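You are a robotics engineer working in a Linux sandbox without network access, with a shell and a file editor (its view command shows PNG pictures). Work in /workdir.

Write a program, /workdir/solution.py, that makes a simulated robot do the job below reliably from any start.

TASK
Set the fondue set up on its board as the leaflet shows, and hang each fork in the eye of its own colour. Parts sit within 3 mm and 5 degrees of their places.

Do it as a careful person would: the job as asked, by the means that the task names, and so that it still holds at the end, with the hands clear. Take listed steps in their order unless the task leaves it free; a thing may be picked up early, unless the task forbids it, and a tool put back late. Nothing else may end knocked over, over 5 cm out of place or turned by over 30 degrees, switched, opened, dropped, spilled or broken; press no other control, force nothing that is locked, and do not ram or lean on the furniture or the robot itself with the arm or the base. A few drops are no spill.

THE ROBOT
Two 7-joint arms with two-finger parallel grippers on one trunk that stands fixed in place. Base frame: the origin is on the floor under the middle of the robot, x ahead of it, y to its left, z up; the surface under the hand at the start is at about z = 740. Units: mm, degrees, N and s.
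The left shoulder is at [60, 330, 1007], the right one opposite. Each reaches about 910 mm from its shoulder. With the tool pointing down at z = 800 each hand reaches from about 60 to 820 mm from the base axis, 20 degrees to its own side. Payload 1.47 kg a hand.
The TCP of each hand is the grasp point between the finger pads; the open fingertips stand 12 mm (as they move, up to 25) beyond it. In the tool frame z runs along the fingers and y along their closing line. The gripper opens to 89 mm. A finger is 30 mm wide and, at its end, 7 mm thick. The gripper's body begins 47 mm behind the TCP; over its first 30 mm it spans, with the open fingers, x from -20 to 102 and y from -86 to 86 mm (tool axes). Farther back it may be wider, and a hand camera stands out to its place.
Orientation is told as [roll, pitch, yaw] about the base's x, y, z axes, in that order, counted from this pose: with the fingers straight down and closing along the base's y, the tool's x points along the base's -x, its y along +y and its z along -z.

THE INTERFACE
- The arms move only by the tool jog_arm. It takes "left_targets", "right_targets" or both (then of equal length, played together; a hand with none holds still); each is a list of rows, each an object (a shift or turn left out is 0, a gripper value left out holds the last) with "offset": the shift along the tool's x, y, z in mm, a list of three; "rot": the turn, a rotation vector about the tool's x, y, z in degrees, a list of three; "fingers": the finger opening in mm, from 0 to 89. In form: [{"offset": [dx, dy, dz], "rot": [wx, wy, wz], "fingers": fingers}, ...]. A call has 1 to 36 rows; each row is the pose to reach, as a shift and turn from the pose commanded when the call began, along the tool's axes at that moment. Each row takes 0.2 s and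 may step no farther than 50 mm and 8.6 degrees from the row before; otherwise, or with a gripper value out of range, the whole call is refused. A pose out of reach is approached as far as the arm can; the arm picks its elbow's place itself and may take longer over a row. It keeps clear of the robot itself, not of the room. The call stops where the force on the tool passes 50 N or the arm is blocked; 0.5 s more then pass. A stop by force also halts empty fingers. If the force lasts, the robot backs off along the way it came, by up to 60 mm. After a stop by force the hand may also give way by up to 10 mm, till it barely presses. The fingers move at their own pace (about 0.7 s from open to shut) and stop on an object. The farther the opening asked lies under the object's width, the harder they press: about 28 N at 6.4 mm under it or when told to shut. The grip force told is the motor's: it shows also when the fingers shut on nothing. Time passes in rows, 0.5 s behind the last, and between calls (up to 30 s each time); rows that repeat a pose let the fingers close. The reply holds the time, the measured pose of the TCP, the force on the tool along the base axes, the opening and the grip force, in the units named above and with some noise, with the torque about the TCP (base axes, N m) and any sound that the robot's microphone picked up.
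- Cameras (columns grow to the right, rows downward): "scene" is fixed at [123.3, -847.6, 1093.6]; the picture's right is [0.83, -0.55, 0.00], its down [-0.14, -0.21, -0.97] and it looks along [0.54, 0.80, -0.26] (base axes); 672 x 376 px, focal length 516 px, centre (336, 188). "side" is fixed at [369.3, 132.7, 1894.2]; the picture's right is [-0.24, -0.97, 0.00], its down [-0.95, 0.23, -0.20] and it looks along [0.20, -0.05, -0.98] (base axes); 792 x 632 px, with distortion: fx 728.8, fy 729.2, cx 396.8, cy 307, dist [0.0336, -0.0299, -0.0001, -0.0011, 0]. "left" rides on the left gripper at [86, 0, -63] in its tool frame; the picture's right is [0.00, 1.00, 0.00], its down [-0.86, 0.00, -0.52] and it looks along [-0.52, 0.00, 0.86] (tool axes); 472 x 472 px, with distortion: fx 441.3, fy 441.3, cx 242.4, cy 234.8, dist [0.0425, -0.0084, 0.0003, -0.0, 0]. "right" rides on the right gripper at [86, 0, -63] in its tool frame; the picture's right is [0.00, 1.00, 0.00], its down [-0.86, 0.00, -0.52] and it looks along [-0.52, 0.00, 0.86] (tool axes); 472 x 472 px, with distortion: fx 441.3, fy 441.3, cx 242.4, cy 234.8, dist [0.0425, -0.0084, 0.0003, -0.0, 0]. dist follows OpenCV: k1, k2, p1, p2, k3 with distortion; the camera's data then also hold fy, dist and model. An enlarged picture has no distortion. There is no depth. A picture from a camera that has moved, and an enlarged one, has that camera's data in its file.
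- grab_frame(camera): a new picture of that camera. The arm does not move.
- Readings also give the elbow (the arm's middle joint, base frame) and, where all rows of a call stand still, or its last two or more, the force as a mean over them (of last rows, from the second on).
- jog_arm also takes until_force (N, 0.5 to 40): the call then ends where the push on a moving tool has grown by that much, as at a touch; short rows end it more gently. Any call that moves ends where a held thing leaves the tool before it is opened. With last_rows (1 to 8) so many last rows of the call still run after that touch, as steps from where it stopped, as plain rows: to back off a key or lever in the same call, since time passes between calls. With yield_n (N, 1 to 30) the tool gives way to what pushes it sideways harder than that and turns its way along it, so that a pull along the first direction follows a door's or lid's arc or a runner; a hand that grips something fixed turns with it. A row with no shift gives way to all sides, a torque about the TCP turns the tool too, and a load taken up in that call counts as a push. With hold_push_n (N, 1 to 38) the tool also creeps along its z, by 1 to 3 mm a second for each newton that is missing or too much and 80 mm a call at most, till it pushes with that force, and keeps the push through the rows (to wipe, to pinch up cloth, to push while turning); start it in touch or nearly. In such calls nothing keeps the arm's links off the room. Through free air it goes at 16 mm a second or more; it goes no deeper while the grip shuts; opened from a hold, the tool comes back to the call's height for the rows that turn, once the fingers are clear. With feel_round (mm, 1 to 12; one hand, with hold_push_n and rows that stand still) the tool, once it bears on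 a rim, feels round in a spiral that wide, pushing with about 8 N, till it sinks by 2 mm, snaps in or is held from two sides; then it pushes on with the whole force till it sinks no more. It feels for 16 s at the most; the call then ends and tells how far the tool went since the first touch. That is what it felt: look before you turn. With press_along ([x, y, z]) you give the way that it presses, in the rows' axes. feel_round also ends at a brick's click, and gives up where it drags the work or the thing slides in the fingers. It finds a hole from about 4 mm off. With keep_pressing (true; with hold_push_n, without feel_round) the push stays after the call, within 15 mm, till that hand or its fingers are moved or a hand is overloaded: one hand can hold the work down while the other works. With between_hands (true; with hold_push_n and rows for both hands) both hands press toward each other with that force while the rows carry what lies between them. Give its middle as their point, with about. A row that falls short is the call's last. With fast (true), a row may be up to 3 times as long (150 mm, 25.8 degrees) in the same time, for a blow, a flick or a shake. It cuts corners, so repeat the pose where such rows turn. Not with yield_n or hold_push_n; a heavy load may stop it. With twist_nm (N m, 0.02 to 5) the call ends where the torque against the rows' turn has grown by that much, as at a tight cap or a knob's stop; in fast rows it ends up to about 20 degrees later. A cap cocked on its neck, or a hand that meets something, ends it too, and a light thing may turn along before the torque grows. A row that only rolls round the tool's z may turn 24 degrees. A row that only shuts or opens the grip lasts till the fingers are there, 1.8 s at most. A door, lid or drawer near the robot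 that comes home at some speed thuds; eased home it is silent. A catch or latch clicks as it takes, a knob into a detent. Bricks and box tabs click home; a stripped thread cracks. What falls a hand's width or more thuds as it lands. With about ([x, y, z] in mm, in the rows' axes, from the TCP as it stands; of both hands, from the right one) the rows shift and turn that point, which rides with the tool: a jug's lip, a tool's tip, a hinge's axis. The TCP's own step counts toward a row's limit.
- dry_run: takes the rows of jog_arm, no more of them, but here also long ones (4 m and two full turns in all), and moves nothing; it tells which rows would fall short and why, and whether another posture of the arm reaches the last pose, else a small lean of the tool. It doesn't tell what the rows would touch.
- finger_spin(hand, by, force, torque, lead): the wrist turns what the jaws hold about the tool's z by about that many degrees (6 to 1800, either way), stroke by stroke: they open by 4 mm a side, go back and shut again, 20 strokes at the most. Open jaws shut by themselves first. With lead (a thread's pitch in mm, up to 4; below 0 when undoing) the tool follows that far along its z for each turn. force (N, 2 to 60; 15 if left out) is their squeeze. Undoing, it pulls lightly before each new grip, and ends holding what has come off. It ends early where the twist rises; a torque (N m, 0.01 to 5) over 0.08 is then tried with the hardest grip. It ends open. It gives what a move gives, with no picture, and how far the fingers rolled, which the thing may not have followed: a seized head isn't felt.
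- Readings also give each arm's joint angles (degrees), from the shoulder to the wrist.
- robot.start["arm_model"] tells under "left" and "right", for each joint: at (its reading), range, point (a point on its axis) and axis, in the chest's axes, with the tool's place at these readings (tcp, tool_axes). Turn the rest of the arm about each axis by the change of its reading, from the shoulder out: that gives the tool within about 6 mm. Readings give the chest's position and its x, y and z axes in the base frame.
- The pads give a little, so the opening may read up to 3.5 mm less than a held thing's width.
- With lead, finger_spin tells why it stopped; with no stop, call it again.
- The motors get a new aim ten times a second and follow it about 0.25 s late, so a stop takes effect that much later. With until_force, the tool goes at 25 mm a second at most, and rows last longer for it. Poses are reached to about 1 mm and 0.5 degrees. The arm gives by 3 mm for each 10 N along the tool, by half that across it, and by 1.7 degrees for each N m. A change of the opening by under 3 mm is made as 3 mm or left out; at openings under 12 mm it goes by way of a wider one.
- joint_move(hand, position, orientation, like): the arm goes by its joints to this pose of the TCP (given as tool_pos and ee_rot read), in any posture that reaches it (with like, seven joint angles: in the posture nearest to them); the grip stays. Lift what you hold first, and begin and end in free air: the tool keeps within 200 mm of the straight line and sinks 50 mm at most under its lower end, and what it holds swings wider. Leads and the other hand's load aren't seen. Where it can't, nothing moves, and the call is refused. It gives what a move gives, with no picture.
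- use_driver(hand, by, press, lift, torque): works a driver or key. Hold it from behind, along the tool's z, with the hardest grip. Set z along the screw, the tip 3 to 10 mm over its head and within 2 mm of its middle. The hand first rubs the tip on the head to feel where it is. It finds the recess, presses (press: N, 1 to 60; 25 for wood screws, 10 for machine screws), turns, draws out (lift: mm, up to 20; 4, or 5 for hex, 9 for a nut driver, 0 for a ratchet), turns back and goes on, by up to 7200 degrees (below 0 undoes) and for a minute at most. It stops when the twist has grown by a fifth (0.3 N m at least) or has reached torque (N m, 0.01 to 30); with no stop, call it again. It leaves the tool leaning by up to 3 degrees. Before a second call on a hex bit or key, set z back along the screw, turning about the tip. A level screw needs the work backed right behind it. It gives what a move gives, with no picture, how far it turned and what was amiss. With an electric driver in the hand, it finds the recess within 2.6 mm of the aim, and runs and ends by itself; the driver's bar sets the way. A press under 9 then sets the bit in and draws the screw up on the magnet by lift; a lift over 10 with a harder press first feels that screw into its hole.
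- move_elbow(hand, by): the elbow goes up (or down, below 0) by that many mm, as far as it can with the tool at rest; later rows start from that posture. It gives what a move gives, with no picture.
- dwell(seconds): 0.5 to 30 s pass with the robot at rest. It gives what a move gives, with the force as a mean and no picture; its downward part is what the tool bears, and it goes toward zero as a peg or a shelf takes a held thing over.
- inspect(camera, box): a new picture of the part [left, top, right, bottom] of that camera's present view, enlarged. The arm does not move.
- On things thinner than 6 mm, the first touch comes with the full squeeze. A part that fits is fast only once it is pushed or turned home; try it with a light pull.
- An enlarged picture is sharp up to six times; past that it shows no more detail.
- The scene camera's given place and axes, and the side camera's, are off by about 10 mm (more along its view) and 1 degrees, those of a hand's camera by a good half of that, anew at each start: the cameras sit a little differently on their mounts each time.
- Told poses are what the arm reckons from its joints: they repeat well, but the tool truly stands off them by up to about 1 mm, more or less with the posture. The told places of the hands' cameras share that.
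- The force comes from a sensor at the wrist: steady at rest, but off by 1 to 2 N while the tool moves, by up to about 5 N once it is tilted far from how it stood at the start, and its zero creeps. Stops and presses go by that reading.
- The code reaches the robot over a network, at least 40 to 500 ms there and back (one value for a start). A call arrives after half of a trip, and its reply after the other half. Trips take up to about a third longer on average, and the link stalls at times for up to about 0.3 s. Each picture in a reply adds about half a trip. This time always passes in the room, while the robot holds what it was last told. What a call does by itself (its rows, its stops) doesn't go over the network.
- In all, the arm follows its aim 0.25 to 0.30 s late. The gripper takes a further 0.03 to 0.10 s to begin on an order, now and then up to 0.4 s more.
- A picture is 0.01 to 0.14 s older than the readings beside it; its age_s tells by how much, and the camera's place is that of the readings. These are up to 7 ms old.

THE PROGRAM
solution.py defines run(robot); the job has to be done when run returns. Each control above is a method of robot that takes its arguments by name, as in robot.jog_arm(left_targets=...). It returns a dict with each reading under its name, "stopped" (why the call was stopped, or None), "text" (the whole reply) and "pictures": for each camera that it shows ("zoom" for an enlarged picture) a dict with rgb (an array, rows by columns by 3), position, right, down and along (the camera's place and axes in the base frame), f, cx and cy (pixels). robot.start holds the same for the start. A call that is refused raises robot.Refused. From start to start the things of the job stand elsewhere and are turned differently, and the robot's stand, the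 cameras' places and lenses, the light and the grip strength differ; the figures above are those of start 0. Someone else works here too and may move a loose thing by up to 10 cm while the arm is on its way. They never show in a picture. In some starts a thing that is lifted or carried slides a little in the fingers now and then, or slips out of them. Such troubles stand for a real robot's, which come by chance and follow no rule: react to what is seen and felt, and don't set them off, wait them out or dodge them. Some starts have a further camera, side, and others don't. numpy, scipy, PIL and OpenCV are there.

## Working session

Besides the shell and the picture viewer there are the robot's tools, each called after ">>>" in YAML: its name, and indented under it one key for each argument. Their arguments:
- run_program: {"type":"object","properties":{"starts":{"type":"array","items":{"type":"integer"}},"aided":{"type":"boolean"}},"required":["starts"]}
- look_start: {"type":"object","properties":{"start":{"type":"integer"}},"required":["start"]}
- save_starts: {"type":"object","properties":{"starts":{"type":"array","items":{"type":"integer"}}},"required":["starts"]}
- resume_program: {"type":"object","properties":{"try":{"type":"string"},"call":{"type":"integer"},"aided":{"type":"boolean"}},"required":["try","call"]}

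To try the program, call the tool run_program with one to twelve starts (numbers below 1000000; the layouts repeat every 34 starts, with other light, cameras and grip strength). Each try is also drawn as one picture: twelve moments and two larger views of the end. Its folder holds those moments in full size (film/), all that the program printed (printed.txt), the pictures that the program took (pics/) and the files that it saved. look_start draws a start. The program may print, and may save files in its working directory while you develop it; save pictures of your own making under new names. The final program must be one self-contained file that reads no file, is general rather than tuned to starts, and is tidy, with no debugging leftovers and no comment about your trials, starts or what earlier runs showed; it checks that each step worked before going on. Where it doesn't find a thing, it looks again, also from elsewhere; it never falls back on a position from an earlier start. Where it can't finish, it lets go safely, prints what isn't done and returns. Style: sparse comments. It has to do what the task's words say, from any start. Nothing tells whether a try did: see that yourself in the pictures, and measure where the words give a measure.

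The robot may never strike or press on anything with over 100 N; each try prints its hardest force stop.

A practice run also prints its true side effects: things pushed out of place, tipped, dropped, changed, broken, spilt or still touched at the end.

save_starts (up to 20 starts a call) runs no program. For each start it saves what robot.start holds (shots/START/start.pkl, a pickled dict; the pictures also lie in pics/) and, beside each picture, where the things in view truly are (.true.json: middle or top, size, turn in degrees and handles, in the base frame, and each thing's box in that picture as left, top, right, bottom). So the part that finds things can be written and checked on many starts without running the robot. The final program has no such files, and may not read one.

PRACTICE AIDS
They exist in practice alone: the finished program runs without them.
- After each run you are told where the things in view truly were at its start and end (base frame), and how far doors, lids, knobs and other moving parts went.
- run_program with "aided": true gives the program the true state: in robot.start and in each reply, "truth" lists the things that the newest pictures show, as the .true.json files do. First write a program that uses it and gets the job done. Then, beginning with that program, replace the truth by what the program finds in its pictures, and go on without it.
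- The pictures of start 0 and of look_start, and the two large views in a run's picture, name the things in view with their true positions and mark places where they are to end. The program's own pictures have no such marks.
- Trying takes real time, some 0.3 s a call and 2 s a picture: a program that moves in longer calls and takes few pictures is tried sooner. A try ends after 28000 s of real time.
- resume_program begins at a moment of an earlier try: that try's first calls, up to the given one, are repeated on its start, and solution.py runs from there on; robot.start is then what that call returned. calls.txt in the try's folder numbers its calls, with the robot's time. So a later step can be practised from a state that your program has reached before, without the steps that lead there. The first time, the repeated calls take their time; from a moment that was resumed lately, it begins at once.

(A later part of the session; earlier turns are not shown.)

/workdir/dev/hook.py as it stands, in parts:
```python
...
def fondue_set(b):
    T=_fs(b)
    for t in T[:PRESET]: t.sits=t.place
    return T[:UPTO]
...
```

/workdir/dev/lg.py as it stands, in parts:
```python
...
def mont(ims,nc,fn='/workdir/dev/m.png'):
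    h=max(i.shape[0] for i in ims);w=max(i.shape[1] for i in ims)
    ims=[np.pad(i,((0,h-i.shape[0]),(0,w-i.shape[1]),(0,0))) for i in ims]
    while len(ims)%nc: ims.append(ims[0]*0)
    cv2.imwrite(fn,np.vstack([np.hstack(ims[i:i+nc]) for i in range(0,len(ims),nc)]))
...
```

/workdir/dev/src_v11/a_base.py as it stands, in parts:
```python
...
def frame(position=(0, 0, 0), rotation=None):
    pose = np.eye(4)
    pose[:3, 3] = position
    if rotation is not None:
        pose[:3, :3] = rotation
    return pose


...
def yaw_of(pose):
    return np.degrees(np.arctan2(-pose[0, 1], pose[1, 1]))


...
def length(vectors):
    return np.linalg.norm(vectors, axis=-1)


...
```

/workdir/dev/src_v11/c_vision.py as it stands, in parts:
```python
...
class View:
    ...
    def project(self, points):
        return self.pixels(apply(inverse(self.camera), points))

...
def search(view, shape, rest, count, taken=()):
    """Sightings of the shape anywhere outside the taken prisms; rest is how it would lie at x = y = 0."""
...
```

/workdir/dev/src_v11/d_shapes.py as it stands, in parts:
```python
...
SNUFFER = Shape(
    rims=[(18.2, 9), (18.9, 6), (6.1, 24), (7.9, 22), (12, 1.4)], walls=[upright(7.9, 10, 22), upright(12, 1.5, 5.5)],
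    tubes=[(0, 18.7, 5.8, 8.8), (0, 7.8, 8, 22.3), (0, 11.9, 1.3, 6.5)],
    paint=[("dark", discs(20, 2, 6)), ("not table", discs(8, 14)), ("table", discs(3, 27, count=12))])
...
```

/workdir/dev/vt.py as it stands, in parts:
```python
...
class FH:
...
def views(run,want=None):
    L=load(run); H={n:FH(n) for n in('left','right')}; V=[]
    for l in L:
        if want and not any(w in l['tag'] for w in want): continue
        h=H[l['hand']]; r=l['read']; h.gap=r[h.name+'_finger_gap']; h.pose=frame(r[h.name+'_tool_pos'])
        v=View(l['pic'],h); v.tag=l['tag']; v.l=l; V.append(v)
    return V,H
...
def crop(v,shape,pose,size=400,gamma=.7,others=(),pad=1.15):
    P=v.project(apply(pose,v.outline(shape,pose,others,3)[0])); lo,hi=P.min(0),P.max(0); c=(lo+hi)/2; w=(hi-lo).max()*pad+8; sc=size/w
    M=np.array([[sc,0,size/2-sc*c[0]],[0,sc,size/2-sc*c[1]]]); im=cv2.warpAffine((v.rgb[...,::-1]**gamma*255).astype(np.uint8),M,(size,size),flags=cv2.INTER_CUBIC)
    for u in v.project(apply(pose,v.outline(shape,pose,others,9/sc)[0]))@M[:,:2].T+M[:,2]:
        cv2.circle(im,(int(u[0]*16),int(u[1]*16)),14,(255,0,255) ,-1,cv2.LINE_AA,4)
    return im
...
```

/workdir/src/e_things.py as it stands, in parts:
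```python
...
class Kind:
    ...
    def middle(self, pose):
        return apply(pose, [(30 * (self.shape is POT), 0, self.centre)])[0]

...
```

View /workdir/dev/m1.png

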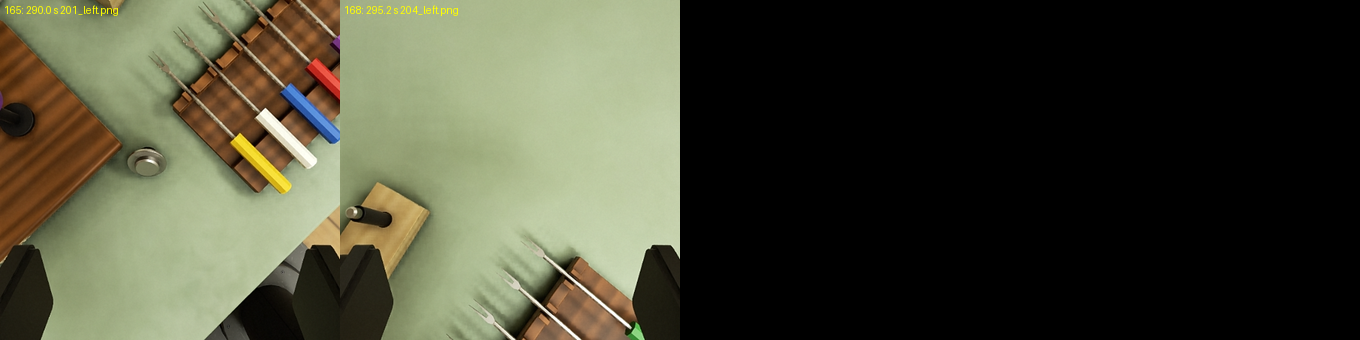

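View /workdir/dev/m.png

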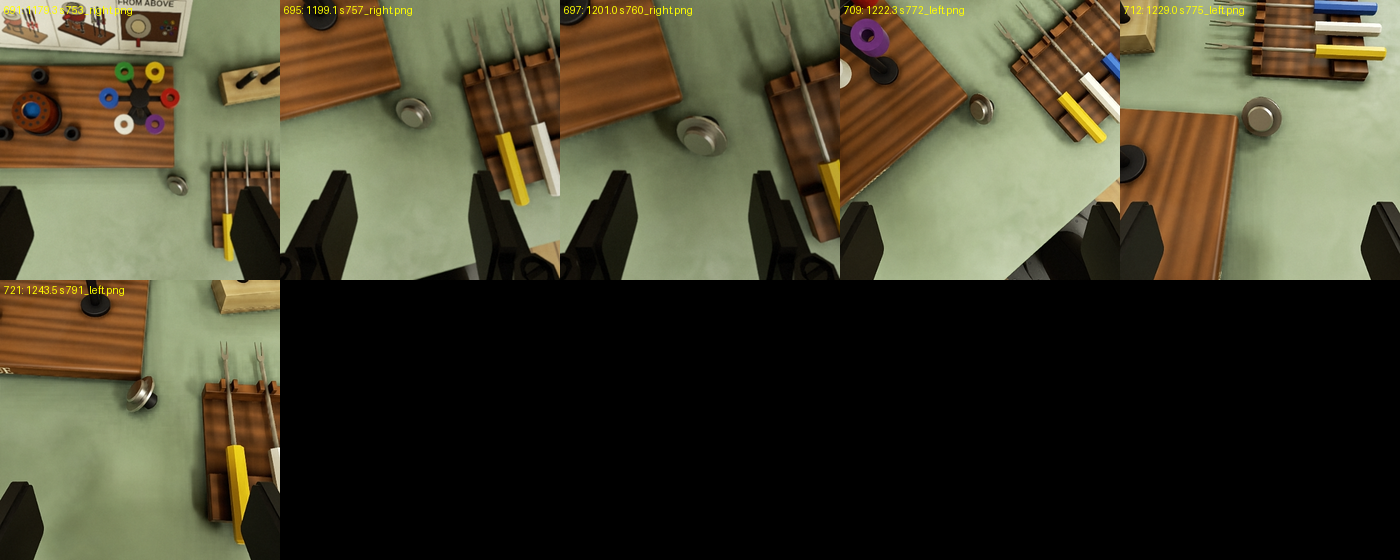

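```bash
cd /workdir && cat dev/lg.py; sed -n 20,60p dev/vt.py; sed -n 1,330p src/c_vision.py
```

```text
import pickle,sys,cv2,numpy as np,glob,os
def rundir(r):
    return r if os.path.isdir(str(r)) else glob.glob('/workdir/runs/%03d_*'%int(r))[0]
def load(r):
    d=rundir(r); L=pickle.load(open(d+'/log.pkl','rb')); fs=sorted([f for f in glob.glob(d+'/pics/*.png') if not os.path.basename(f).startswith('000')],key=lambda f:int(os.path.basename(f).split('_')[0]))
    for l,f in zip(L,fs[len(fs)-len(L):]): l['pic']['rgb']=cv2.imread(f)[...,::-1].copy(); l['file']=f
    return L
def mont(ims,nc,fn='/workdir/dev/m.png'):
    h=max(i.shape[0] for i in ims);w=max(i.shape[1] for i in ims)
    ims=[np.pad(i,((0,h-i.shape[0]),(0,w-i.shape[1]),(0,0))) for i in ims]
    while len(ims)%nc: ims.append(ims[0]*0)
    cv2.imwrite(fn,np.vstack([np.hstack(ims[i:i+nc]) for i in range(0,len(ims),nc)]))
if __name__=='__main__':
    L=load(sys.argv[1]); a=sys.argv[2]
    ids=[i for i,l in enumerate(L) if any(t in l['tag'] for t in a[1:].split(','))] if a[0]==':' else eval(a)
    nc=int(sys.argv[3]); sc=float(sys.argv[4]) if len(sys.argv)>4 else 1; ims=[]
    for i in ids:
        im=L[i]['pic']['rgb'][...,::-1].copy()
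        if len(sys.argv)>5: im=(255*(im/255.)**float(sys.argv[5])).astype(np.uint8)
        im=cv2.resize(im,None,fx=sc,fy=sc,interpolation=cv2.INTER_AREA if sc<1 else cv2.INTER_CUBIC)
        cv2.putText(im,'%d %s'%(i,L[i]['tag']),(5,15),0,0.5,(255,0,255),1); ims.append(im)
    mont(ims,nc); print(len(L))
    if n=='stove ring': return standing(c[0],c[1],c[2]-4,t['yaw'])@shift(0,-9.7)
    if n=='fondue pot': return standing(c[0],c[1],z,t['yaw']-90)@shift(-30)
    if 'fork' in n: return standing(*c,t['yaw']+90)@OLDFORK
    if 'board' in n: return standing(c[0],c[1],z,t['yaw'])@shift(100)
    return standing(c[0],c[1],z,0)
def draw(v,shape,pose,sc=1,im=None,col=(255,0,255),others=(),gamma=1):
    if im is None: im=cv2.resize((v.rgb[...,::-1]**gamma*255).astype(np.uint8),None,fx=sc,fy=sc,interpolation=cv2.INTER_CUBIC)
    P=v.outline(shape,pose,others,6)[0]
    for u in (v.project(apply(pose,P))+.5)*sc-.5:
        cv2.circle(im,(int(u[0]*16),int(u[1]*16)),10,col,-1,cv2.LINE_AA,4)
    return im
RUNS=['/workdir/runs/011_start%d'%i for i in (2,3,4,6,8,22)]+['/workdir/runs/009_start30']
def tr(v,name): return [tpose(t) for t in v.l['truth'] if t['name']==name]
def calib(V,H,verbose=False):
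    for n,h in H.items():
        S=[v for v in V if v.hand is h and v.tag=='survey']; h.balance=white_balance(S[0])
        B=[v for v in V if v.hand is h and v.tag=='board']+[S[2],S[3]]; T=tr(B[0],'fondue board')[0]
        B=[v for v in B if tr(v,'fondue board') and offset(tr(v,'fondue board')[0],T)<2]
        ss=[track(v,BOARD,T,level(BOARD,18,3,12),(10,10,10,1,1,3)) for v in B]
        keep=[i for i,s in enumerate(ss) if s.share>.3 and s.edges>.35]
        if not keep: continue
        flat=standing(*ss[keep[0]].pose[:3,3],yaw_of(ss[keep[0]].pose))
        poses=[ss[i].pose for i in keep]
        pose,corr,mis=calibrate([B[i] for i in keep],BOARD,poses,at_height(flat,TABLE)); h.mount=corr
        if verbose: print(n,len(keep),'mount',as_six(corr),'mis %.2f'%mis,'err',as_six(inverse(T@shift(-100))@pose@shift(-100))[[0,1,5]],[(round(float(s.edges),2),round(float(s.share),2)) for s in ss],np.array([judge(B[i],BOARD,pose).edges for i in keep]))
import functools,pickle,os
def ready(r,*want):
    V,H=views(r,want); f='/workdir/dev/cal_%s.pkl'%os.path.basename(r)
    if os.path.exists(f):
        for n,(m,b) in pickle.load(open(f,'rb')).items(): H[n].mount,H[n].balance=m,b
    else:
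        V2,H2=views(r,('survey','board')); calib(V2,H2)
        for n in H: H[n].mount,H[n].balance=H2[n].mount,H2[n].balance
        pickle.dump({n:(h.mount,h.balance) for n,h in H.items()},open(f,'wb'))
    return V
def crop(v,shape,pose,size=400,gamma=.7,others=(),pad=1.15):
    P=v.project(apply(pose,v.outline(shape,pose,others,3)[0])); lo,hi=P.min(0),P.max(0); c=(lo+hi)/2; w=(hi-lo).max()*pad+8; sc=size/w
    M=np.array([[sc,0,size/2-sc*c[0]],[0,sc,size/2-sc*c[1]]]); im=cv2.warpAffine((v.rgb[...,::-1]**gamma*255).astype(np.uint8),M,(size,size),flags=cv2.INTER_CUBIC)
    for u in v.project(apply(pose,v.outline(shape,pose,others,9/sc)[0]))@M[:,:2].T+M[:,2]:
        cv2.circle(im,(int(u[0]*16),int(u[1]*16)),14,(255,0,255) ,-1,cv2.LINE_AA,4)
    return im

# ---------------------------------------------------------------- vision

CAMERA = shift(86, 0, -63) @ turn("y", -31.11) @ turn("z", 90)
UNSEEN = 0.3  # the score of an edge point that a picture does not show


def ramp(values, zero, one):
    return np.clip((values - zero) / (one - zero), 0, 1)


def sample(image, pixels, mode=cv2.INTER_LINEAR):
    flat = np.float32(pixels).reshape(-1, 2)
    padded = np.resize(flat, (-(-len(flat) // 512) * 512 or 512, 2)).reshape(-1, 512, 2)
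    values = cv2.remap(image, padded, None, mode, borderMode=cv2.BORDER_REPLICATE)
    return values.reshape(-1, *image.shape[2:])[:len(flat)].reshape(*pixels.shape[:-1], *image.shape[2:])


def circle(radius, z, count, x=0.0, y=0.0):
    angles = 2 * np.pi * (np.arange(count) + 0.5) / count
    return np.c_[x + radius * np.cos(angles), y + radius * np.sin(angles), np.full(count, z)]


def segment(a, b, count):
    return np.array(a) + np.subtract(b, a) * ((np.arange(count) + 0.5) / count)[:, None]


def flanks(core, along, radius, eye):
    """The two outlines of a round rod with these points and directions of its core."""
    across = np.cross(along, eye - core)
    share = radius / np.maximum(length(across), radius)[:, None]
    front = core + radius * share * np.cross(unit(across), along)
    return [front + side * radius * np.sqrt(1 - share ** 2) * unit(across) for side in (1, -1)]


@dataclass
class Shape:
    """What a thing looks like, in its own frame."""

    rims: list = field(default_factory=list)  # (radius, z, x, y) of circles about z
    lines: list = field(default_factory=list)  # (from, to)
    tubes: list = field(default_factory=list)  # (inner, outer, low, high, x, y) of solids that hide things
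    walls: list = field(default_factory=list)  # (radius, from, to) of cylinders, which are seen in profile
    paint: list = field(default_factory=list)  # (colour, points); the first patch is centred, and leads a search
    reach: float = 0.0  # how far out the features lie that show its turn; 0 if it is round
    period: float = 360.0
    contrast: float = 1.0  # the share of its edges that can be expected to show

    @cached_property
    def bare(self):
        """The same without the table round it."""
        return replace(self, paint=[patch for patch in self.paint if patch[0] != "table"])

    def joined(self, other, pose):
        """The edges of this shape with those of another that stands upright at the pose."""
        def at(middle):
            return apply(pose, [(*(middle or (0, 0)), 0)])[0, :2]

        up = pose[2, 3]
        return Shape(
            self.rims + [(radius, z + up, *at(middle)) for radius, z, *middle in other.rims],
            self.lines + [apply(pose, line) for line in other.lines],
            self.tubes + [(a, b, low + up, high + up, *at(middle)) for a, b, low, high, *middle in other.tubes],
            self.walls + [(radius, *apply(pose, ends)) for radius, *ends in other.walls],
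            reach=self.reach)

    def hides(self, points, eye):
        behind = np.zeros(len(points), bool)
        rays = eye - points
        rise = np.where(np.abs(rays[:, 2]) < 1e-6, 1e-6, rays[:, 2])
        for inner, outer, low, high, *middle in self.tubes:
            ends = np.clip((np.array([[low + 0.3], [high - 0.3]]) - points[:, 2]) / rise, 0, 1)
            near, far = ends.min(0), ends.max(0)
            start, step = points[:, :2] - (middle or (0, 0)), rays[:, :2]
            closest = np.clip(-(start * step).sum(1) / ((step ** 2).sum(1) + 1e-9), near, far)
            radii = [length(start + step * share[:, None]) for share in (closest, near, far)]
            behind |= (far > near) & (radii[0] < outer - 0.15) & (np.maximum(radii[1], radii[2]) > inner + 0.15)
        return behind

    def outline(self, eye, spacing):
        """Points on the edges that are seen from the eye, and the edges' directions there."""
        lines, points, tangents = list(self.lines), [], []
        for radius, z, *middle in self.rims:
            count = int(np.clip(2 * np.pi * radius / spacing, 12, 120))
            points.append(circle(radius, z, count, *middle))
            tangents.append(np.cross((0, 0, 1), circle(1, 0, count)))
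        for radius, *ends in self.walls:
            lines += flanks(np.array(ends), unit(np.subtract(*ends)), radius, eye)
        for a, b in lines:
            way = np.subtract(b, a)
            seen = length(np.cross(way, unit(eye - a)))
            points.append(segment(a, b, int(np.clip(seen / spacing, 1, 30))))
            tangents.append(np.tile(unit(way), (len(points[-1]), 1)))
        points, tangents = np.vstack(points), np.vstack(tangents)
        visible = ~self.hides(points, eye)
        return points[visible], tangents[visible]


@dataclass
class Balls:
    """An arm, as something that is in the way of a camera."""

    balls: np.ndarray

    def hides(self, points, eye):
        return (segment_gaps(self.balls[:, None, :3], points, eye) < self.balls[:, 3:]).any(0)


@dataclass
class Backdrop:
    """Points on edges behind a thing; what is in line with them cannot be told from them."""

    points: np.ndarray

    def hides(self, points, eye):
        return (unit(points - eye) @ unit(self.points - eye).T).max(1) > np.cos(0.006)


def hidden(points, camera, others):
    """Which points the others, each a (shape, pose), hide from the camera."""
    masks = [other.hides(apply(inverse(pose), points), (inverse(pose) @ camera)[:3, 3]) for other, pose in others]
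    return np.any(masks + [np.zeros(len(points), bool)], 0)


class View:
    """One picture of a hand's camera."""

    def __init__(self, picture, hand):
        axes = Rotation.from_matrix(np.transpose([picture[key] for key in ("right", "down", "along")]))
        self.hand, self.gap = hand, hand.gap
        self.tool = frame(hand.pose[:3, 3], axes.as_matrix() @ CAMERA[:3, :3].T)
        self.focus, self.centre = picture["f"], np.float32([picture["cx"], picture["cy"]]) - 0.5
        self.distortion = picture.get("dist", (0, 0))[:2]
        self.rgb = np.float32(picture["rgb"]) / 255
        self.size = np.float32(self.rgb.shape[1::-1])
        self.lab = cv2.GaussianBlur(cv2.cvtColor(self.rgb, cv2.COLOR_RGB2Lab), (0, 0), 0.8)
        self.maps = {}

    @property
    def camera(self):
        return self.tool @ CAMERA @ self.hand.mount

    def pixels(self, points):
        """Pixels of points in the camera's frame."""
        flat = points[..., :2] / np.maximum(points[..., 2:], 1)
        square = np.minimum(flat[..., :1] ** 2 + flat[..., 1:] ** 2, 1)
        return flat * (self.focus * (1 + square * (self.distortion[0] + self.distortion[1] * square))) + self.centre

    def project(self, points):
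        return self.pixels(apply(inverse(self.camera), points))

    def ground(self, pixels, z):
        rays = np.c_[(pixels - self.centre) / self.focus, np.ones(len(pixels))] @ self.camera[:3, :3].T
        return self.camera[:3, 3] + rays * (z - self.camera[2, 3]) / np.minimum(rays[:, 2:], -0.4)

    @property
    def middle(self):
        """The spot of the table in the middle of the picture."""
        return frame(self.ground(self.size[None] / 2, TABLE)[0])

    def grain(self, pose):
        """Millimetres to a pixel at this pose."""
        return length(pose[:3, 3] - self.camera[:3, 3]) / self.focus

    @property
    def finger_depth(self):
        key = self.hand.mount.tobytes()
        if key not in self.maps:
            self.maps[key] = self.cast_fingers(CAMERA @ self.hand.mount)
        return self.maps[key]

    def cast_fingers(self, mount):
        grid = np.stack(np.meshgrid(*[np.arange(0, n, 2.0) for n in self.size]), -1)
        rays = np.dstack([(grid - self.centre) / self.focus, np.ones(grid.shape[:2])]) @ mount[:3, :3].T
        tip, half, depth = fingertip(self.gap), self.gap / 2, np.full(grid.shape[:2], 1e4, np.float32)
        for side, (thick, end) in itertools.product((1, -1), ((9, tip + 1), (15, tip - 12), (30, tip - 36))):
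            corners = np.array([(-16, side * (half - 0.3), -50), (16.5, side * (half + thick), end)])
            hits = (corners[:, None, None] - mount[:3, 3]) / (rays + 1e-9)
            enter, leave = hits.min(0).max(-1), hits.max(0).min(-1)
            depth = np.where((enter < leave) & (enter < depth), np.float32(enter), depth)
        return cv2.erode(depth, np.ones((3, 3)))

    def shows(self, points, pixels):
        inside = (np.minimum(pixels, self.size - 1 - pixels).min(-1) > 3) & (points[..., 2] > 20)
        return inside & (points[..., 2] < sample(self.finger_depth, pixels / 2, cv2.INTER_NEAREST) + 1)

    @cached_property
    def colours(self):
        rgb = cv2.GaussianBlur(self.rgb, (0, 0), 1) * self.hand.balance
        hue, purity, value = cv2.split(cv2.cvtColor(rgb, cv2.COLOR_RGB2HSV))
        value = value / np.percentile(value[:len(value) * 3 // 5], 60)

        def tint(middle, width, least, most=1.0):
            near = ramp(np.abs(wrap(hue - middle)), 1.4 * width, 0.8 * width) * ramp(value, 0.15, 0.3)
            return near * ramp(purity, least - 0.12, least + 0.05) * ramp(purity, most + 0.13, most)

        maps = {"red": tint(3, 12, 0.52), "yellow": tint(54, 10, 0.68), "green": tint(118, 24, 0.45),
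                "blue": tint(216, 24, 0.3), "purple": tint(290, 35, 0.28), "wood": tint(28, 20, 0.33),
                "pale": tint(52, 15, 0.26, 0.55) * ramp(value, 0.5, 0.8), "table": tint(102, 32, 0.16, 0.4),
                "paper": ramp(purity, 0.3, 0.18) * ramp(value, 0.7, 0.95), "dark": ramp(value, 0.62, 0.42),
                "white": ramp(purity, 0.23, 0.16) * ramp(value, 0.85, 1.15)}
        maps["paper"] *= 1 - maps["table"]
        return {name: np.uint8(255 * values) for name, values in maps.items()}

    def edge_field(self, blur):
        """Edge directions as doubled angles, weighed by contrast."""
        if blur not in self.maps:
            if blur:
                self.maps[blur] = cv2.GaussianBlur(self.edge_field(0), (0, 0), blur) * float(np.hypot(1, blur / 1.8))
            else:
                gx, gy = (cv2.Sobel(self.lab, -1, i, 1 - i, scale=1 / 8) for i in (1, 0))
                power = (gx * gx + gy * gy).sum(-1, keepdims=True) + 2.0 ** 2
                self.maps[0] = np.dstack([(gx * gx - gy * gy).sum(-1), 2 * (gx * gy).sum(-1)]) / power
        return self.maps[blur]

    def facing(self, shape, pose, spacing):
        """The shape's edge points that face this camera, in the shape's frame."""
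        return shape.outline((inverse(pose) @ self.camera)[:3, 3], spacing * self.grain(pose))

    def outline(self, shape, pose, others=(), spacing=4.0):
        """The shape's edge points that this picture shows."""
        points, tangents = self.facing(shape, pose, spacing)
        seen = apply(inverse(self.camera) @ pose, points)
        keep = self.shows(seen, self.pixels(seen)) & ~hidden(apply(pose, points), self.camera, others)
        return points[keep], tangents[keep], keep.sum() / max(len(keep), 1)

    def normals(self, relative, points, tangents):
        seen = apply(relative, points)
        pixels = self.pixels(seen)
        along = unit(self.pixels(seen + 0.2 * tangents @ np.swapaxes(relative[..., :3, :3], -1, -2)) - pixels)
        return seen, pixels, along[..., ::-1] * np.float32((-1, 1))

    def edge_score(self, poses, points, tangents, step=0.0):
        """For each pose: how well the points lie on edges of their own direction, within about the step."""
        if not len(points):
            return np.zeros(len(poses))
        seen, pixels, normal = self.normals(np.float32(inverse(self.camera) @ poses), points, tangents)
        values = sample(self.edge_field(round(0.5 * step / self.grain(poses[len(poses) // 2]))), pixels)
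        x, y = normal[..., 0], normal[..., 1]
        agree = np.minimum(values[..., 0] * (x * x - y * y) + values[..., 1] * 2 * x * y, 1)
        return np.where(self.shows(seen, pixels), agree, UNSEEN).mean(-1)

    def evidence(self, shape, pose, others=(), step=0.25, par=UNSEEN):
        """How many edge points bear out the pose, less those that gainsay it; what it hides counts nothing."""
        points, tangents, _ = self.outline(shape, pose, others)
        return len(points) * (self.edge_score(pose[None], points, tangents, step)[0] - par)

    def paint_scores(self, poses, paint):
        """For each pose and patch of paint: how many of its points have the colour, and how many are shown."""
        relative, hits, counts = np.float32(inverse(self.camera) @ poses), [], []
        for colour, points in paint:
            seen = np.float32(apply(relative, points))
            pixels = self.pixels(seen)
            shown = self.shows(seen, pixels)
            values = sample(self.colours[colour.split()[-1]], pixels) / np.float32(255)
            hits.append(((1 - values if colour.startswith("not") else values) * shown).mean(-1))
            counts.append(shown.mean(-1))
        return np.array(hits), np.array(counts)

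    def edge_points(self, relative, points, tangents, window):
        """Where the nearest strong edges cross the points' normals: pixels, normals and weights."""
        _, pixels, normal = self.normals(relative, points, tangents)
        steps = np.arange(-window - 1, window + 1.01, 0.5)
        profiles = sample(self.lab, pixels[:, None] + normal[:, None] * steps[:, None], cv2.INTER_CUBIC)
        slope, steps = length(profiles[:, 2:] - profiles[:, :-2]), steps[2:-2]
        before, here, after = slope[:, :-2], slope[:, 1:-1], slope[:, 2:]
        merit = np.sqrt(here) * ((here >= after) & (here > before)) * np.exp(-(steps / window) ** 2 * 1.5)
        pick = np.arange(len(points)), merit.argmax(1)
        bend = np.minimum(before[pick] - 2 * here[pick] + after[pick], -1e-6)
        moves = steps[pick[1]] + np.clip(0.25 * (before[pick] - after[pick]) / bend, -0.5, 0.5)
        return pixels + normal * moves[:, None], normal, (merit[pick] > 0) * ramp(here[pick], 1, 6)


def paint_score(views, poses, shape):
    hits, counts = np.sum([view.paint_scores(poses, shape.paint) for view in views], 0)
    return (hits / np.maximum(counts, 0.6)).mean(0)


def adjust(views, shape, arrange, spread, others=(), windows=(4, 2.5, 1.5)):
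    """Fits numbers to the edges. arrange(numbers) gives the shape's pose and a correction of the camera."""
    numbers, spread = np.zeros(len(spread)), np.maximum(spread, 1e-4)
    for window in windows:
        pose, correction = arrange(numbers)
        matches = []
        for view in views:
            points, tangents, _ = view.outline(shape, pose, others)
            if len(points):
                relative = inverse(view.camera @ correction) @ pose
                matches.append((view, points, *view.edge_points(relative, points, tangents, window)))
        if not matches:
            break

        def misses(trial):
            pose, correction = arrange(trial)
            return np.concatenate([((view.pixels(apply(inverse(view.camera @ correction) @ pose, points)) - goal)
                                    * normal).sum(1) for view, points, goal, normal, _ in matches])

        weights = np.concatenate([match[-1] for match in matches])
        for _ in range(4):
            miss = misses(numbers)
            slopes = np.transpose([misses(numbers + 0.01 * axis) - miss for axis in np.eye(len(spread))]) / 0.01
            trust = 0.2 * weights / (1 + (miss / (0.3 * window)) ** 2)
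            normal_matrix = slopes.T @ (slopes * trust[:, None]) + np.diag(spread ** -2.0)
            numbers = numbers - np.linalg.solve(normal_matrix, slopes.T @ (trust * miss) + numbers / spread ** 2)
    return numbers


@dataclass
class Sighting:
    pose: np.ndarray
    edges: float
    paint: float
    share: float

    @property
    def quality(self):
        return (self.edges + self.paint) / 2 * min(1, 0.4 + self.share)


def swings(pivot, pose, sixes):
    """The pose moved by each of the sixes, in the pivot's frame."""
    return pivot @ nudge(sixes) @ inverse(pivot) @ pose


def refine(views, shape, pose, spread, pivot, others=()):
    six = adjust(views, shape, lambda six: (swings(pivot, pose, six), np.eye(4)), spread, others)
    return swings(pivot, pose, six)


def judge(view, shape, pose, others=()):
```

```bash
cd /workdir && sed -n 330,481p src/c_vision.py; grep -n "SNUFFER" -A6 src/d_shapes.py
```

```text
def judge(view, shape, pose, others=()):
    points, tangents, share = view.outline(shape, pose, others)
    edges = view.edge_score(pose[None], points, tangents)[0] / shape.contrast
    if not shape.paint:
        return Sighting(pose, edges, 1.0, share)
    hits, counts = view.paint_scores(pose[None], shape.paint)
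    return Sighting(pose, edges, hits.sum() / max(counts.sum(), 0.5), share)


def track(view, shape, pose, span, spread, pivot=None, others=(), lever=None):
    """The best pose within the span of the given one, fitted as freely as the spread allows."""
    pivot = shift(*pose[:3, 3]) if pivot is None else pivot
    span = np.array(span, float)
    scale = np.r_[1, 1, 1, np.full(3, np.radians(1) * (lever or shape.reach or 1))]
    step = max(1.2 * view.grain(pose), (np.prod((2 * span * scale)[span > 0]) / 2500) ** (1 / max(1, (span > 0).sum())))
    while span.any():
        points, tangents, _ = view.outline(shape, pose, others)
        thin = max(1, len(points) // 90)
        counts = np.ceil(span * scale / step).astype(int)
        sixes = np.array(list(itertools.product(*[np.linspace(-s, s, 2 * n + 1) for s, n in zip(span, counts)])))
        poses = swings(pivot, pose, sixes)
        scores = view.edge_score(poses, points[::thin], tangents[::thin], step)
        if shape.paint:
            scores = scores + 0.5 * paint_score([view], poses, shape)
        pose = poses[(scores - 0.03 * length(sixes / np.maximum(span, 1e-6))).argmax()]
        span, step = (span > 0) * 1.5 * step / scale * (step > 2.5 * view.grain(pose)), step / 3
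    return judge(view, shape, refine([view], shape, pose, spread, pivot, others), others)


def level(shape, distance, angle, rise=0.0):
    return np.array([distance, distance, rise, 0, 0, angle if shape.reach else 0])


def search(view, shape, rest, count, taken=()):
    """Sightings of the shape anywhere outside the taken prisms; rest is how it would lie at x = y = 0."""
    height = apply(rest, shape.paint[0][1])[:, 2].mean()
    corners = view.ground(np.array([(0, 0), (0, 1), (1, 0), (1, 1)]) * view.size, height)[:, :2]
    low, high = corners.min(0), corners.max(0)
    step = max(2.0, np.sqrt(np.prod(high - low)) / 170)
    grid = np.stack(np.meshgrid(*[np.arange(a, b, step) for a, b in zip(low, high)]), -1).reshape(-1, 2)
    grid = grid[room_gaps(np.c_[grid, np.full(len(grid), rest[2, 3] + 5)], 0, taken) > 3]
    places = np.tile(np.eye(4), (len(grid), 1, 1))
    places[:, :2, 3] = grid
    places = places[view.paint_scores(places @ rest, shape.paint[:1])[0][0] > 0.3]
    if not len(places):
        return []
    places = places[::len(places) // 6000 + 1]
    turns = np.array([turn("z", yaw) @ rest for yaw in np.arange(0, shape.period if shape.reach else 1, 12)])
    poses = (places[:, None] @ turns).reshape(-1, 4, 4)
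    scores = np.concatenate([paint_score([view], poses[i:i + 8000], shape) for i in range(0, len(poses), 8000)])
    best = np.argsort(-scores)[:4000]
    points, tangents = shape.outline(apply(inverse(rest), [(0, 0, TABLE + 2000)])[0], 3.0)
    thin = max(1, len(points) // 60)
    poses = poses[best]
    scores = scores[best] + 0.7 * view.edge_score(poses, points[::thin], tangents[::thin], step)
    sightings = []
    while len(sightings) < count and scores.max() > 0.5:
        pose = poses[scores.argmax()]
        sightings.append(track(view, shape, pose, level(shape, 6, 8), level(shape, 5, 5)))
        alike = np.abs(poses[:, :3, :3] - pose[:3, :3]).max((1, 2)) < 0.7
        scores[(length(poses[:, :2, 3] - pose[:2, 3]) < 18) & alike] = 0
    return sightings


def locate(views, shape, pose, centre, rise, others):
    """Fits a pose to views from several sides, free in all ways; rise is how far up the first view's ray it may be."""
    random, pivot = np.random.default_rng(0), shift(z=centre)
    ray = (views[0].camera - pose @ pivot)[:3, 3]
    poses = np.tile(pose, (9000, 1, 1))
    poses[:, :3, 3] += np.outer(rise * (random.exponential(size=len(poses)) - 0.3), ray / ray[2])
    for step, swing in ((7, 24), (5, 12), (3, 6), (1.5, 3)):
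        sixes = random.normal(size=(len(poses), 6)) * np.repeat((step, swing), 3) * random.random((len(poses), 1))
        poses = poses @ pivot @ nudge(sixes) @ inverse(pivot)
        scores = 0.7 * paint_score(views, poses, shape) - np.maximum(0, TABLE + 3 - (poses @ pivot)[:, 2, 3]) / 20
        for view in views:
            points, tangents = view.facing(shape, pose, 5)
            thin = max(1, len(points) // 45)
            scores += view.edge_score(poses, points[::thin], tangents[::thin], step) / len(views)
        poses = np.repeat(poses[np.argsort(-scores)[:20]], 150, 0)
        pose = poses[0]
    return refine(views, shape, pose, (3, 3, 3, 3, 3, 3), pose @ pivot, others)


def agreement(views, shape, pose, others=()):
    """How well all the pictures together bear out the shape at this pose."""
    outlines = [(view, *view.outline(shape, pose, others)) for view in views]
    shown = [(view.edge_score(pose[None], points, tangents, 3)[0], len(points), share)
             for view, points, tangents, share in outlines if share > 0.3]
    if not shown:
        return Sighting(pose, 0.0, 0.0, 0.0)
    edges, weights, shares = np.transpose(shown)
    paint = paint_score(views, pose[None], shape)[0]
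    return Sighting(pose, np.average(edges, weights=weights) / shape.contrast, paint, shares.sum())


def best_painted(views, shape, pose, stages, least_x=0.0):
    """The level pose near this one whose paint agrees best, and how well; a stage is (spans, steps) in x, y and yaw."""
    for spans, steps in stages:
        grid = itertools.product(*[np.arange(-span, span + 1, step) for span, step in zip(spans, steps)])
        poses = swings(pose, pose, np.array([(x, y, 0, 0, 0, yaw) for x, y, yaw in grid], float))
        poses[:, 0, 3] = np.maximum(poses[:, 0, 3], least_x)
        scores = np.concatenate([paint_score(views, poses[i:i + 8000], shape) for i in range(0, len(poses), 8000)])
        pose = poses[scores.argmax()]
    return pose, scores.max()


def viewpoint(target, attitude, distance):
    """The pose of a tool with this attitude that has the target in plain view of its camera."""
    return frame(target, attitude[:3, :3]) @ frame(-apply(CAMERA, [(0, -0.1 * distance, distance)])[0])


def white_balance(view):
    """Gains that give the table, which fills most of the view, its usual green."""
    middle = np.median(view.rgb[:280].reshape(-1, 3), 0)
    return np.float32(np.clip(np.array([0.86, 1, 0.72]) * middle[1] / middle, 0.8, 1.25))


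def table_edge(views):
    """The x of the nearest line that lies mostly on the table."""
    lines = np.array([shift(x, 0, TABLE) for x in range(200, 480, 4)])
    paint = [("table", segment((0, -500, 0), (0, 500, 0), 50))]
    hits, counts = np.sum([view.paint_scores(lines, paint) for view in views], 0)[:, 0]
    return lines[np.argmax(hits > 0.5 * counts + 0.05), 0, 3]


def calibrate(views, shape, poses, guess):
    """The correction of the camera's mount and the shape's pose that agree with all views; also the misfit."""
    spread = np.array([8, 8, 8, 0.8, 0.8, 0.8, 20, 20, 3])
    points = [view.outline(shape, pose, spacing=12)[0] for view, pose in zip(views, poses)]
    goals = [view.project(apply(pose, own)) for view, pose, own in zip(views, poses, points)]

    def arrange(numbers):
        return guess @ standing(numbers[6], numbers[7], 0, numbers[8]), nudge(numbers[:6])

    def misses(numbers):
        pose, correction = arrange(numbers)
        return np.concatenate([view.pixels(apply(inverse(view.camera @ correction) @ pose, own)) - goal
                               for view, own, goal in zip(views, points, goals)]).ravel()

    rough = least_squares(lambda x: np.r_[0.1 * misses(x), x / spread], np.zeros(9), diff_step=1e-3).x
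    fine = adjust(views, shape, lambda x: arrange(rough + x), spread, windows=(4, 3, 2, 1.5, 1.5))
    return (*arrange(rough + fine), np.sqrt(np.mean(misses(rough) ** 2)))


def squint(views, distance):
    """A turn of the camera about what it sees at this distance that centres it between the open fingers."""
    asides = []
    for view in map(copy, views):
        view.maps = {view.hand.mount.tobytes(): np.full_like(view.finger_depth, 1e4)}
        pose = track(view, FINGERTIPS, view.tool, (4, 4, 4, 0, 0, 0), (4, 4, 4, 0, 0, 0)).pose
        asides.append((inverse(view.tool) @ pose)[1, 3])
    return shift(z=distance) @ turn("y", np.degrees(np.median(asides) / (distance - 130))) @ shift(z=-distance)
55:SNUFFER = Shape(
56-    rims=[(18.2, 9), (18.9, 6), (6.1, 24), (7.9, 22), (12, 1.4)], walls=[upright(7.9, 10, 22), upright(12, 1.5, 5.5)],
57-    tubes=[(0, 18.7, 5.8, 8.8), (0, 7.8, 8, 22.3), (0, 11.9, 1.3, 6.5)],
58-    paint=[("dark", discs(20, 2, 6)), ("not table", discs(8, 14)), ("table", discs(3, 27, count=12))])
59-LEG = Shape(
60-    rims=[(2.5, 80), (4, 78.3), (4, 70), (5.8, 70), (5.9, 1.2)], tubes=[(0, 5.8, 0, 70), (0, 3.9, 70, 78.3)],
61-    walls=[upright(5.9, 3, 69), upright(4, 71, 78)], paint=[("dark", np.vstack([discs(z, 4.7) for z in (15, 40, 66)]))])
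```

```bash
cd /workdir/dev && cat > q7.py <<'E'
from vt import *
def vs(run,want):
    V,H=views(run,want)
    for v in V:
        h=FH(v.hand.name); h.mount,h.balance=v.l['extra']['mounts'][h.name]; v.hand=h
    return V
if __name__=='__main__':
    V=vs('/workdir/runs/051_start29',('find snuffer','examine snuffer'))
    K=fondue_set(np.eye(4))[3].kind; ims=[]
    for v in V[:60]:
        T=[t for t in v.l['truth'] if t['name']=='burner snuffer']
        if not T: continue
        c=np.array(T[0]['centre']); u=v.project(c[None])[0]
        if not (20<u[0]<450 and 20<u[1]<330): continue
        out=[]; best=None
        for j,(rest,looks) in enumerate(K.rests):
            for s in search(v,looks,rest,2):
                if length(K.middle(s.pose)[:2]-c[:2])<25:
                    out.append('%d:e%.2f p%.2f q%.2f y%.0f'%(j,s.edges,s.paint,s.quality,yaw_of(s.pose)))
                    if best is None or s.quality>best.quality: best=s
        print(v.l['call'],v.tag,c,T[0]['tilt'],T[0]['foot_top_z'],u.round(),out)
        ims.append(crop(v,SNUFFER,best.pose if best else frame(c-(0,0,12)),200,pad=1.6))
    mont(ims,7)
E
timeout 550 python q7.py
```

```text
172 find snuffer [498. -62. 753.] 129 [728.0, 777.0] [205. 221.] []
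190 find snuffer [498. -62. 753.] 129 [728.0, 777.0] [213. 214.] []
257 find snuffer [498. -62. 753.] 129 [728.0, 777.0] [405. 234.] []
267 examine snuffer [498. -62. 753.] 129 [728.0, 777.0] [ 31. 260.] ['0:e0.29 p0.72 q0.51 y0', '2:e0.57 p0.87 q0.72 y-72', '4:e0.52 p0.77 q0.64 y0']
284 examine snuffer [498. -62. 753.] 129 [728.0, 777.0] [404.  74.] []
317 examine snuffer [498. -62. 753.] 129 [728.0, 777.0] [304. 321.] []
357 find snuffer [498. -62. 753.] 129 [728.0, 777.0] [199. 224.] []
378 find snuffer [498. -62. 753.] 129 [728.0, 777.0] [ 22. 123.] ['2:e0.65 p0.81 q0.73 y168', '2:e0.60 p0.78 q0.69 y-72', '4:e0.54 p0.78 q0.66 y-0']
381 examine snuffer [498. -62. 753.] 129 [728.0, 777.0] [231. 179.] ['2:e0.99 p0.94 q0.96 y138', '2:e0.74 p0.91 q0.82 y-168', '3:e0.65 p0.94 q0.79 y144', '3:e0.66 p0.93 q0.80 y-169', '4:e0.62 p0.89 q0.76 y-0', '5:e0.55 p0.96 q0.75 y0']
386 examine snuffer [498. -62. 753.] 129 [728.0, 777.0] [239. 181.] ['2:e0.69 p0.83 q0.76 y136', '2:e0.47 p0.93 q0.70 y-74', '4:e0.41 p0.91 q0.66 y0', '5:e0.31 p0.94 q0.62 y-0']
```

View /workdir/dev/m.png

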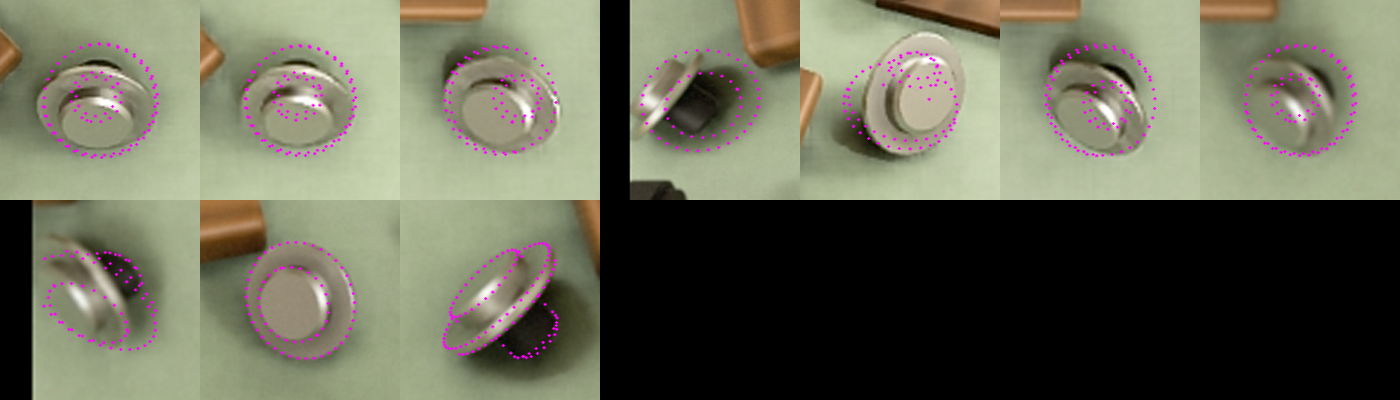

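```bash
cd /workdir/dev && grep -l "examine" *.py | head -20; ls -t *.py | head -30; grep -l "lean 129\|lean 180\|lean 90.0" ../runs/*/out.txt 2>/dev/null | wc -l; du -sh ../runs; df -h /workdir | tail -1; for f in $(grep -l "examine" *.py | grep -v "final\|hook"); do echo "== $f"; head -c 1500 $f; done | head -120
```

```text
a6.py
b5.py
chk.py
final_v10.py
final_v11.py
final_v9.py
hook.py
p1.py
p2.py
p4.py
q7.py
solution_025.py
w13.py
w6.py
w7.py
w8.py
x12.py
x13.py
x8.py
x9.py
q7.py
hook.py
q6.py
mapp.py
q5.py
q4.py
mc1.py
mc0.py
q3.py
q2.py
tol.py
final_v11.py
q1.py
p9.py
p8.py
p7.py
p6.py
p5.py
p4.py
p3.py
p2.py
p1.py
off.py
mis.py
span.py
ends.py
final_v10.py
r5.py
r4.py
r3.py
34
7.9G	../runs
/dev/vda        252G   12G   70G  15% /
== a6.py
from vt import *
V=[v for v in logged('../runs/031_start106') if 215<v.l['call']<362 and ('look' in v.tag or 'examine' in v.tag)]
ims=[]
for v in V:
    P=tr(v,'stove ring')
    if not P: continue
    s=track(v,RING,P[0],level(RING,3,2),level(RING,2,2))
    if s.share<.5: continue
    ims.append(label(crop(v,RING,s.pose,380,.55),'%d %s %.2f %.2f'%(v.l['call'],v.tag[:4],s.edges,s.paint)))
ims=ims[:8]
while len(ims)%4: ims.append(0*ims[0])
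cv2.imwrite('m.png',np.vstack([np.hstack(ims[i:i+4]) for i in range(0,len(ims),4)]))
== b5.py
from vt import *
import glob
for r in sorted(glob.glob('../runs/03[012]_*')):
    if '113' in r: continue
    V=[v for v in logged(r,'examine','witness','find')]
    seenn=set()
    for v in V:
        P=tr(v,'fondue board')
        if not P or v.focus>500: continue
        J,TT=state(v); n=sum(t.sits is not None for t in J.things)
        if n in seenn: continue
        sc=J.scene()
        if v.outline(sc,P[0])[2]<.7: continue
        seenn.add(n)
        S=search(v,replace(sc,paint=BOARD.paint),shift(z=TABLE),2)
        s=track(v,sc,J.board,level(BOARD,12,3),level(BOARD,6,1.5),v.middle,lever=120)
        print(r[-8:],n,v.tag[:12].ljust(12),'track %.2f'%s.edges,['q%.2f e%.2f p%.2f d%.0f a%.0f'%(s.quality,s.edges,s.paint,*apart(s.pose,P[0])) for s in S])
== chk.py
# reads pasted end-truth? no: summarises out.txt of runs
import sys,glob,re
for r in sorted(glob.glob(sys.argv[1])):
    L=open(r+'/out.txt').read().split('\n')
    print(r[-14:],'slid',sum('SLID' in l for l in L),'setbacks',sum('SETBACK' in l for l in L),'examines',sum('examine' in l for l in L),'verifyF',[l.split('verify ')[1].split(' False')[0] for l in L if 'verify' in l and 'False' in l])
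== p1.py
from off import *
from lg import mont
R='/workdir/runs/044_start638'
b=standing(660,0,740,-90)@shift(100)
b=cal(R,(21,24,28,31),(35,39,42,47,51),b); b=cal(R,(5,8,12,16),(59,62,66,70,74),b)
class Rm(Job):
    def __init__(s): s.hands=list(HS.values()); s.parked=set(); s.surveyed=True; s.board_in_doubt=False; s.brink=330; s.slat=None
r=Rm(); r.board=b; r.leaflet=shift(840,0,740); r.things=fondue_set(b)
for t in r.things[:8]: t.sits=t.place
pot=r.things[8]; ims=[]
for a,c,d in((482,486,492),(497,501,506),(512,517,524)):
    q=[view(R,a),view(R,c)]; r.view_of=lambda *x,**k:q.pop(0)
    f=r.examine(pot,[(r.board@pot.place,POT.bare)])
    p=f.seen.pose; print('rel',(inverse(r.board@pot.place)@p)[:3,3],'lean %.1f yaw %.1f'%(lean_of(p),wrap(yaw_of(p)-yaw_of(r.board@pot.place))),'e %.2f p %.2f'%(f.seen.edges,f.seen.paint),len(f.looks.paint))
    v=view(R,d,26); others=[(r.scene(),r.board)]
    s=track(v,f.looks,p,level(f.looks,12,6),level(f.looks,3,2),others=others); print('  confirm e %.2f p %.2f'%(s.edges,s.paint),as_six(inverse(p)@s.pose))
    ims+=[draw(w,[(POT,p,(255,0,0))],1) for w in f.views]+[draw(v,[(POT,p,(255,0,0)),(POT,s.pose,(0,255,0))],1)]
mont(ims,3)
print({n:h.balance for n,h in HS.items()})
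np.set_printoptions(precision=2)
for n,g in((482,89),(486,89),(492,26),(506,26),(524,26)):
    v=view(R,n,g); h,c=v.paint_scores(p[None],POT.bare.paint); print(n,(h/c).ravel(),c.ravel())
    hsv=cv2.cvtColor(cv2.GaussianBlur(v.rgb,(0,0),1)*v.hand.balance,cv2.COLOR_RGB2HSV)
    for == p2.py
from off import *
import lg,pickle,os
def tp(t):
    c=np.array(t['centre']); z=t['foot_top_z'][0]
    return standing(c[0],c[1],z,t['yaw']-90)@shift(-30)
out=[]
for d in sorted(glob.glob('/workdir/runs/0[23]*')):
    if not os.path.exists(d+'/log.pkl'): continue
    try: L=lg.load(d)
    except Exception as e: continue
    M=[l['extra']['mounts'] for l in L if l.get('extra') and 'mounts' in l['extra']]
    if not M: continue
    M=M[-1]
    for l in L:
        if not l.get('truth') or l['hand'] not in HS or 'dist' not in l['pic']: continue
        if not(l['tag']=='survey' or l['tag'] in('look pot','examine pot','find pot')): continue
        T=[t for t in l['truth'] if t['name']=='fondue pot']
        if not T or T[0].get('tilt',0)>2: continue
        h=HS[l['hand']]; h.mount,h.balance=M[h.name]; h.gap=l['read'][h.name+'_finger_gap']; p=l['pic']
        h.pose=frame(p['position'],Rotation.from_matrix(np.transpose([p[k] for k in('right','down','along')])).as_matrix())@inverse(CAMERA)
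        v=View(p,h); P=tp(T[0])
        if v.outline(POT,P)[2]<0.4: continue
        s=track(v,replace(POT,paint=[]),P,level(POT,4,2),level(POT,3,2))
        if s.edges<0.5: continue
        out.append((os.path.basename(d),l['tag'],l['file'],{k:x for k,x in p.items() if k!='rgb'},h.name,h.mount,h.balance,h.gap,s.pose,s.edges))
pickle.dump(out,open('potpaint.pkl','wb')); print(len(out),len({o[0] for o in out}))
== p4.py
from off import *
import pickle
from multiprocessing import Pool
O=pickle.load(open('potpaint.pkl','rb')); np.set_printoptions(precision=2)
hd=POT.paint[2]; tb=POT.paint[1]
hd2=("red", np.vstack([HANDLE[1:-1, 1:] + (0, y, 2) for y in (7,-7)]))
V={'old':POT.paint,
 'mix':[("not table",np.vstack([discs(66,45),discs(66,64,count=24)])),tb,hd],
 'mix2':[("not table",np.vstack([discs(66,45),discs(66,64,count=24)])),tb,hd2],
 'rim':[("not table",discs(66,64,count=24)),tb,hd2]}
def f(o):
    d,tag,f,p,n,m,b,g,P,e=o; cv2.setNumThreads(1)
    h=HS[n]; h.mount,h.balance,h.gap=m,b,g; p=dict(p,rgb=cv2.imread(f)[...,::-1].copy())
    h.pose=frame(p['position'],Rotation.from_matrix(np.transpose([p[k] for k in('right','down','along')])).as_matrix())@inverse(CAMERA)
    v=View(p,h); r={}
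    for k,paint in V.items():
        s=replace(POT,paint=paint); hh,c=v.paint_scores(P[None],paint); q=bad=np.nan
        if tag=='survey':
            S=search(v,s,shift(z=TABLE),2); ok=[x for x in S if apart(x.pose,P)[0]<4 and apart(x.pose,P)[1]<4]
            q=max([x.quality for x in ok],default=0); bad=max([x.quality for x in S if not any(x is y for y in ok)],default=0)
        r[k]=np.r_[np.where(c>0.5,hh/np.maximum(c,.01),np.nan).ravel(),judge(v,s,P).paint,judge(v,s.bare,P).paint,q,q-bad]
    return tag,r
if __name__=='__main__':
    R=Pool(4).map(f,O)
    for t in('survey','look pot','examine pot'):
        for k in V:
            a=np.array([r[k] for tag,r in R if tag==t]); print(t,k,*np.nanpercenti== q7.py
from vt import *
def vs(run,want):
    V,H=views(run,want)
    for v in V:
```

```bash
cd /workdir/dev && sed -n 60,120p vt.py; cat x13.py | head -60; grep -c "" /dev/null; grep -H "found .* loose.*lean \(129\|180\|90.0\)" ../runs/*/out.txt | grep -v "leg\|fork" | cut -d: -f1 | uniq -c
```

```text
    return im
def label(im,t): cv2.putText(im,t,(4,14),0,.45,(0,255,255),1,cv2.LINE_AA); return im
def logged(r,*want):
    """views of a run of the real program, with its own calibration"""
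    V,H=views(r,want)
    last=load_last(r)
    for n,(m,b) in last['mounts'].items(): H[n].mount,H[n].balance=m,b
    return V
def load_last(r): return pickle.load(open(rundir(r)+'/log.pkl','rb'))[-1]['extra']
def state(v):
    e=v.l['extra']; J=Job.__new__(Job); J.surveyed=True; J.parked=set(); J.board=e['board']; J.leaflet=e['leaflet']; J.things=fondue_set(J.board)
    for t in J.things: t.pose,t.sits=e['things'][t.name]
    return J,{t.name.replace(' ','_'):t for t in J.things}
from w1 import *
V={v.l['call']:v for v in logged('/workdir/runs/019_start58','look','find','examine','after') if 90<v.l['call']<140}
J,T=state(V[127]); t=T['snuffer']; k=t.kind; rest,looks=k.rests[2]; ims=[]
for calls,at,yaw in (((109,107),(699,-511),183),((127,131,123),(571,-511),0)):
    vs=[V[c] for c in calls]; P=standing(*at,0,yaw)@rest
    P=track(vs[0],looks,P,level(looks,4,12),level(looks,2,2)).pose
    P=refine(vs,looks,P,level(looks,2,4),frame(k.middle(P))); print(k.middle(P),yaw_of(P),[judge(v,looks,P).edges for v in vs],agreement(vs,looks.bare,P))
    ims+=[crop(v,looks,P,480,.7,(),1.3) for v in vs]
mont(ims,3)
0
      2 ../runs/019_start58/out.txt
      1 ../runs/020_start58/out.txt
      2 ../runs/021_start58/out.txt
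      1 ../runs/025_start81/out.txt
      2 ../runs/051_start20/out.txt
      3 ../runs/051_start29/out.txt
      2 ../runs/051_start6/out.txt
      2 ../runs/051_start9/out.txt
```

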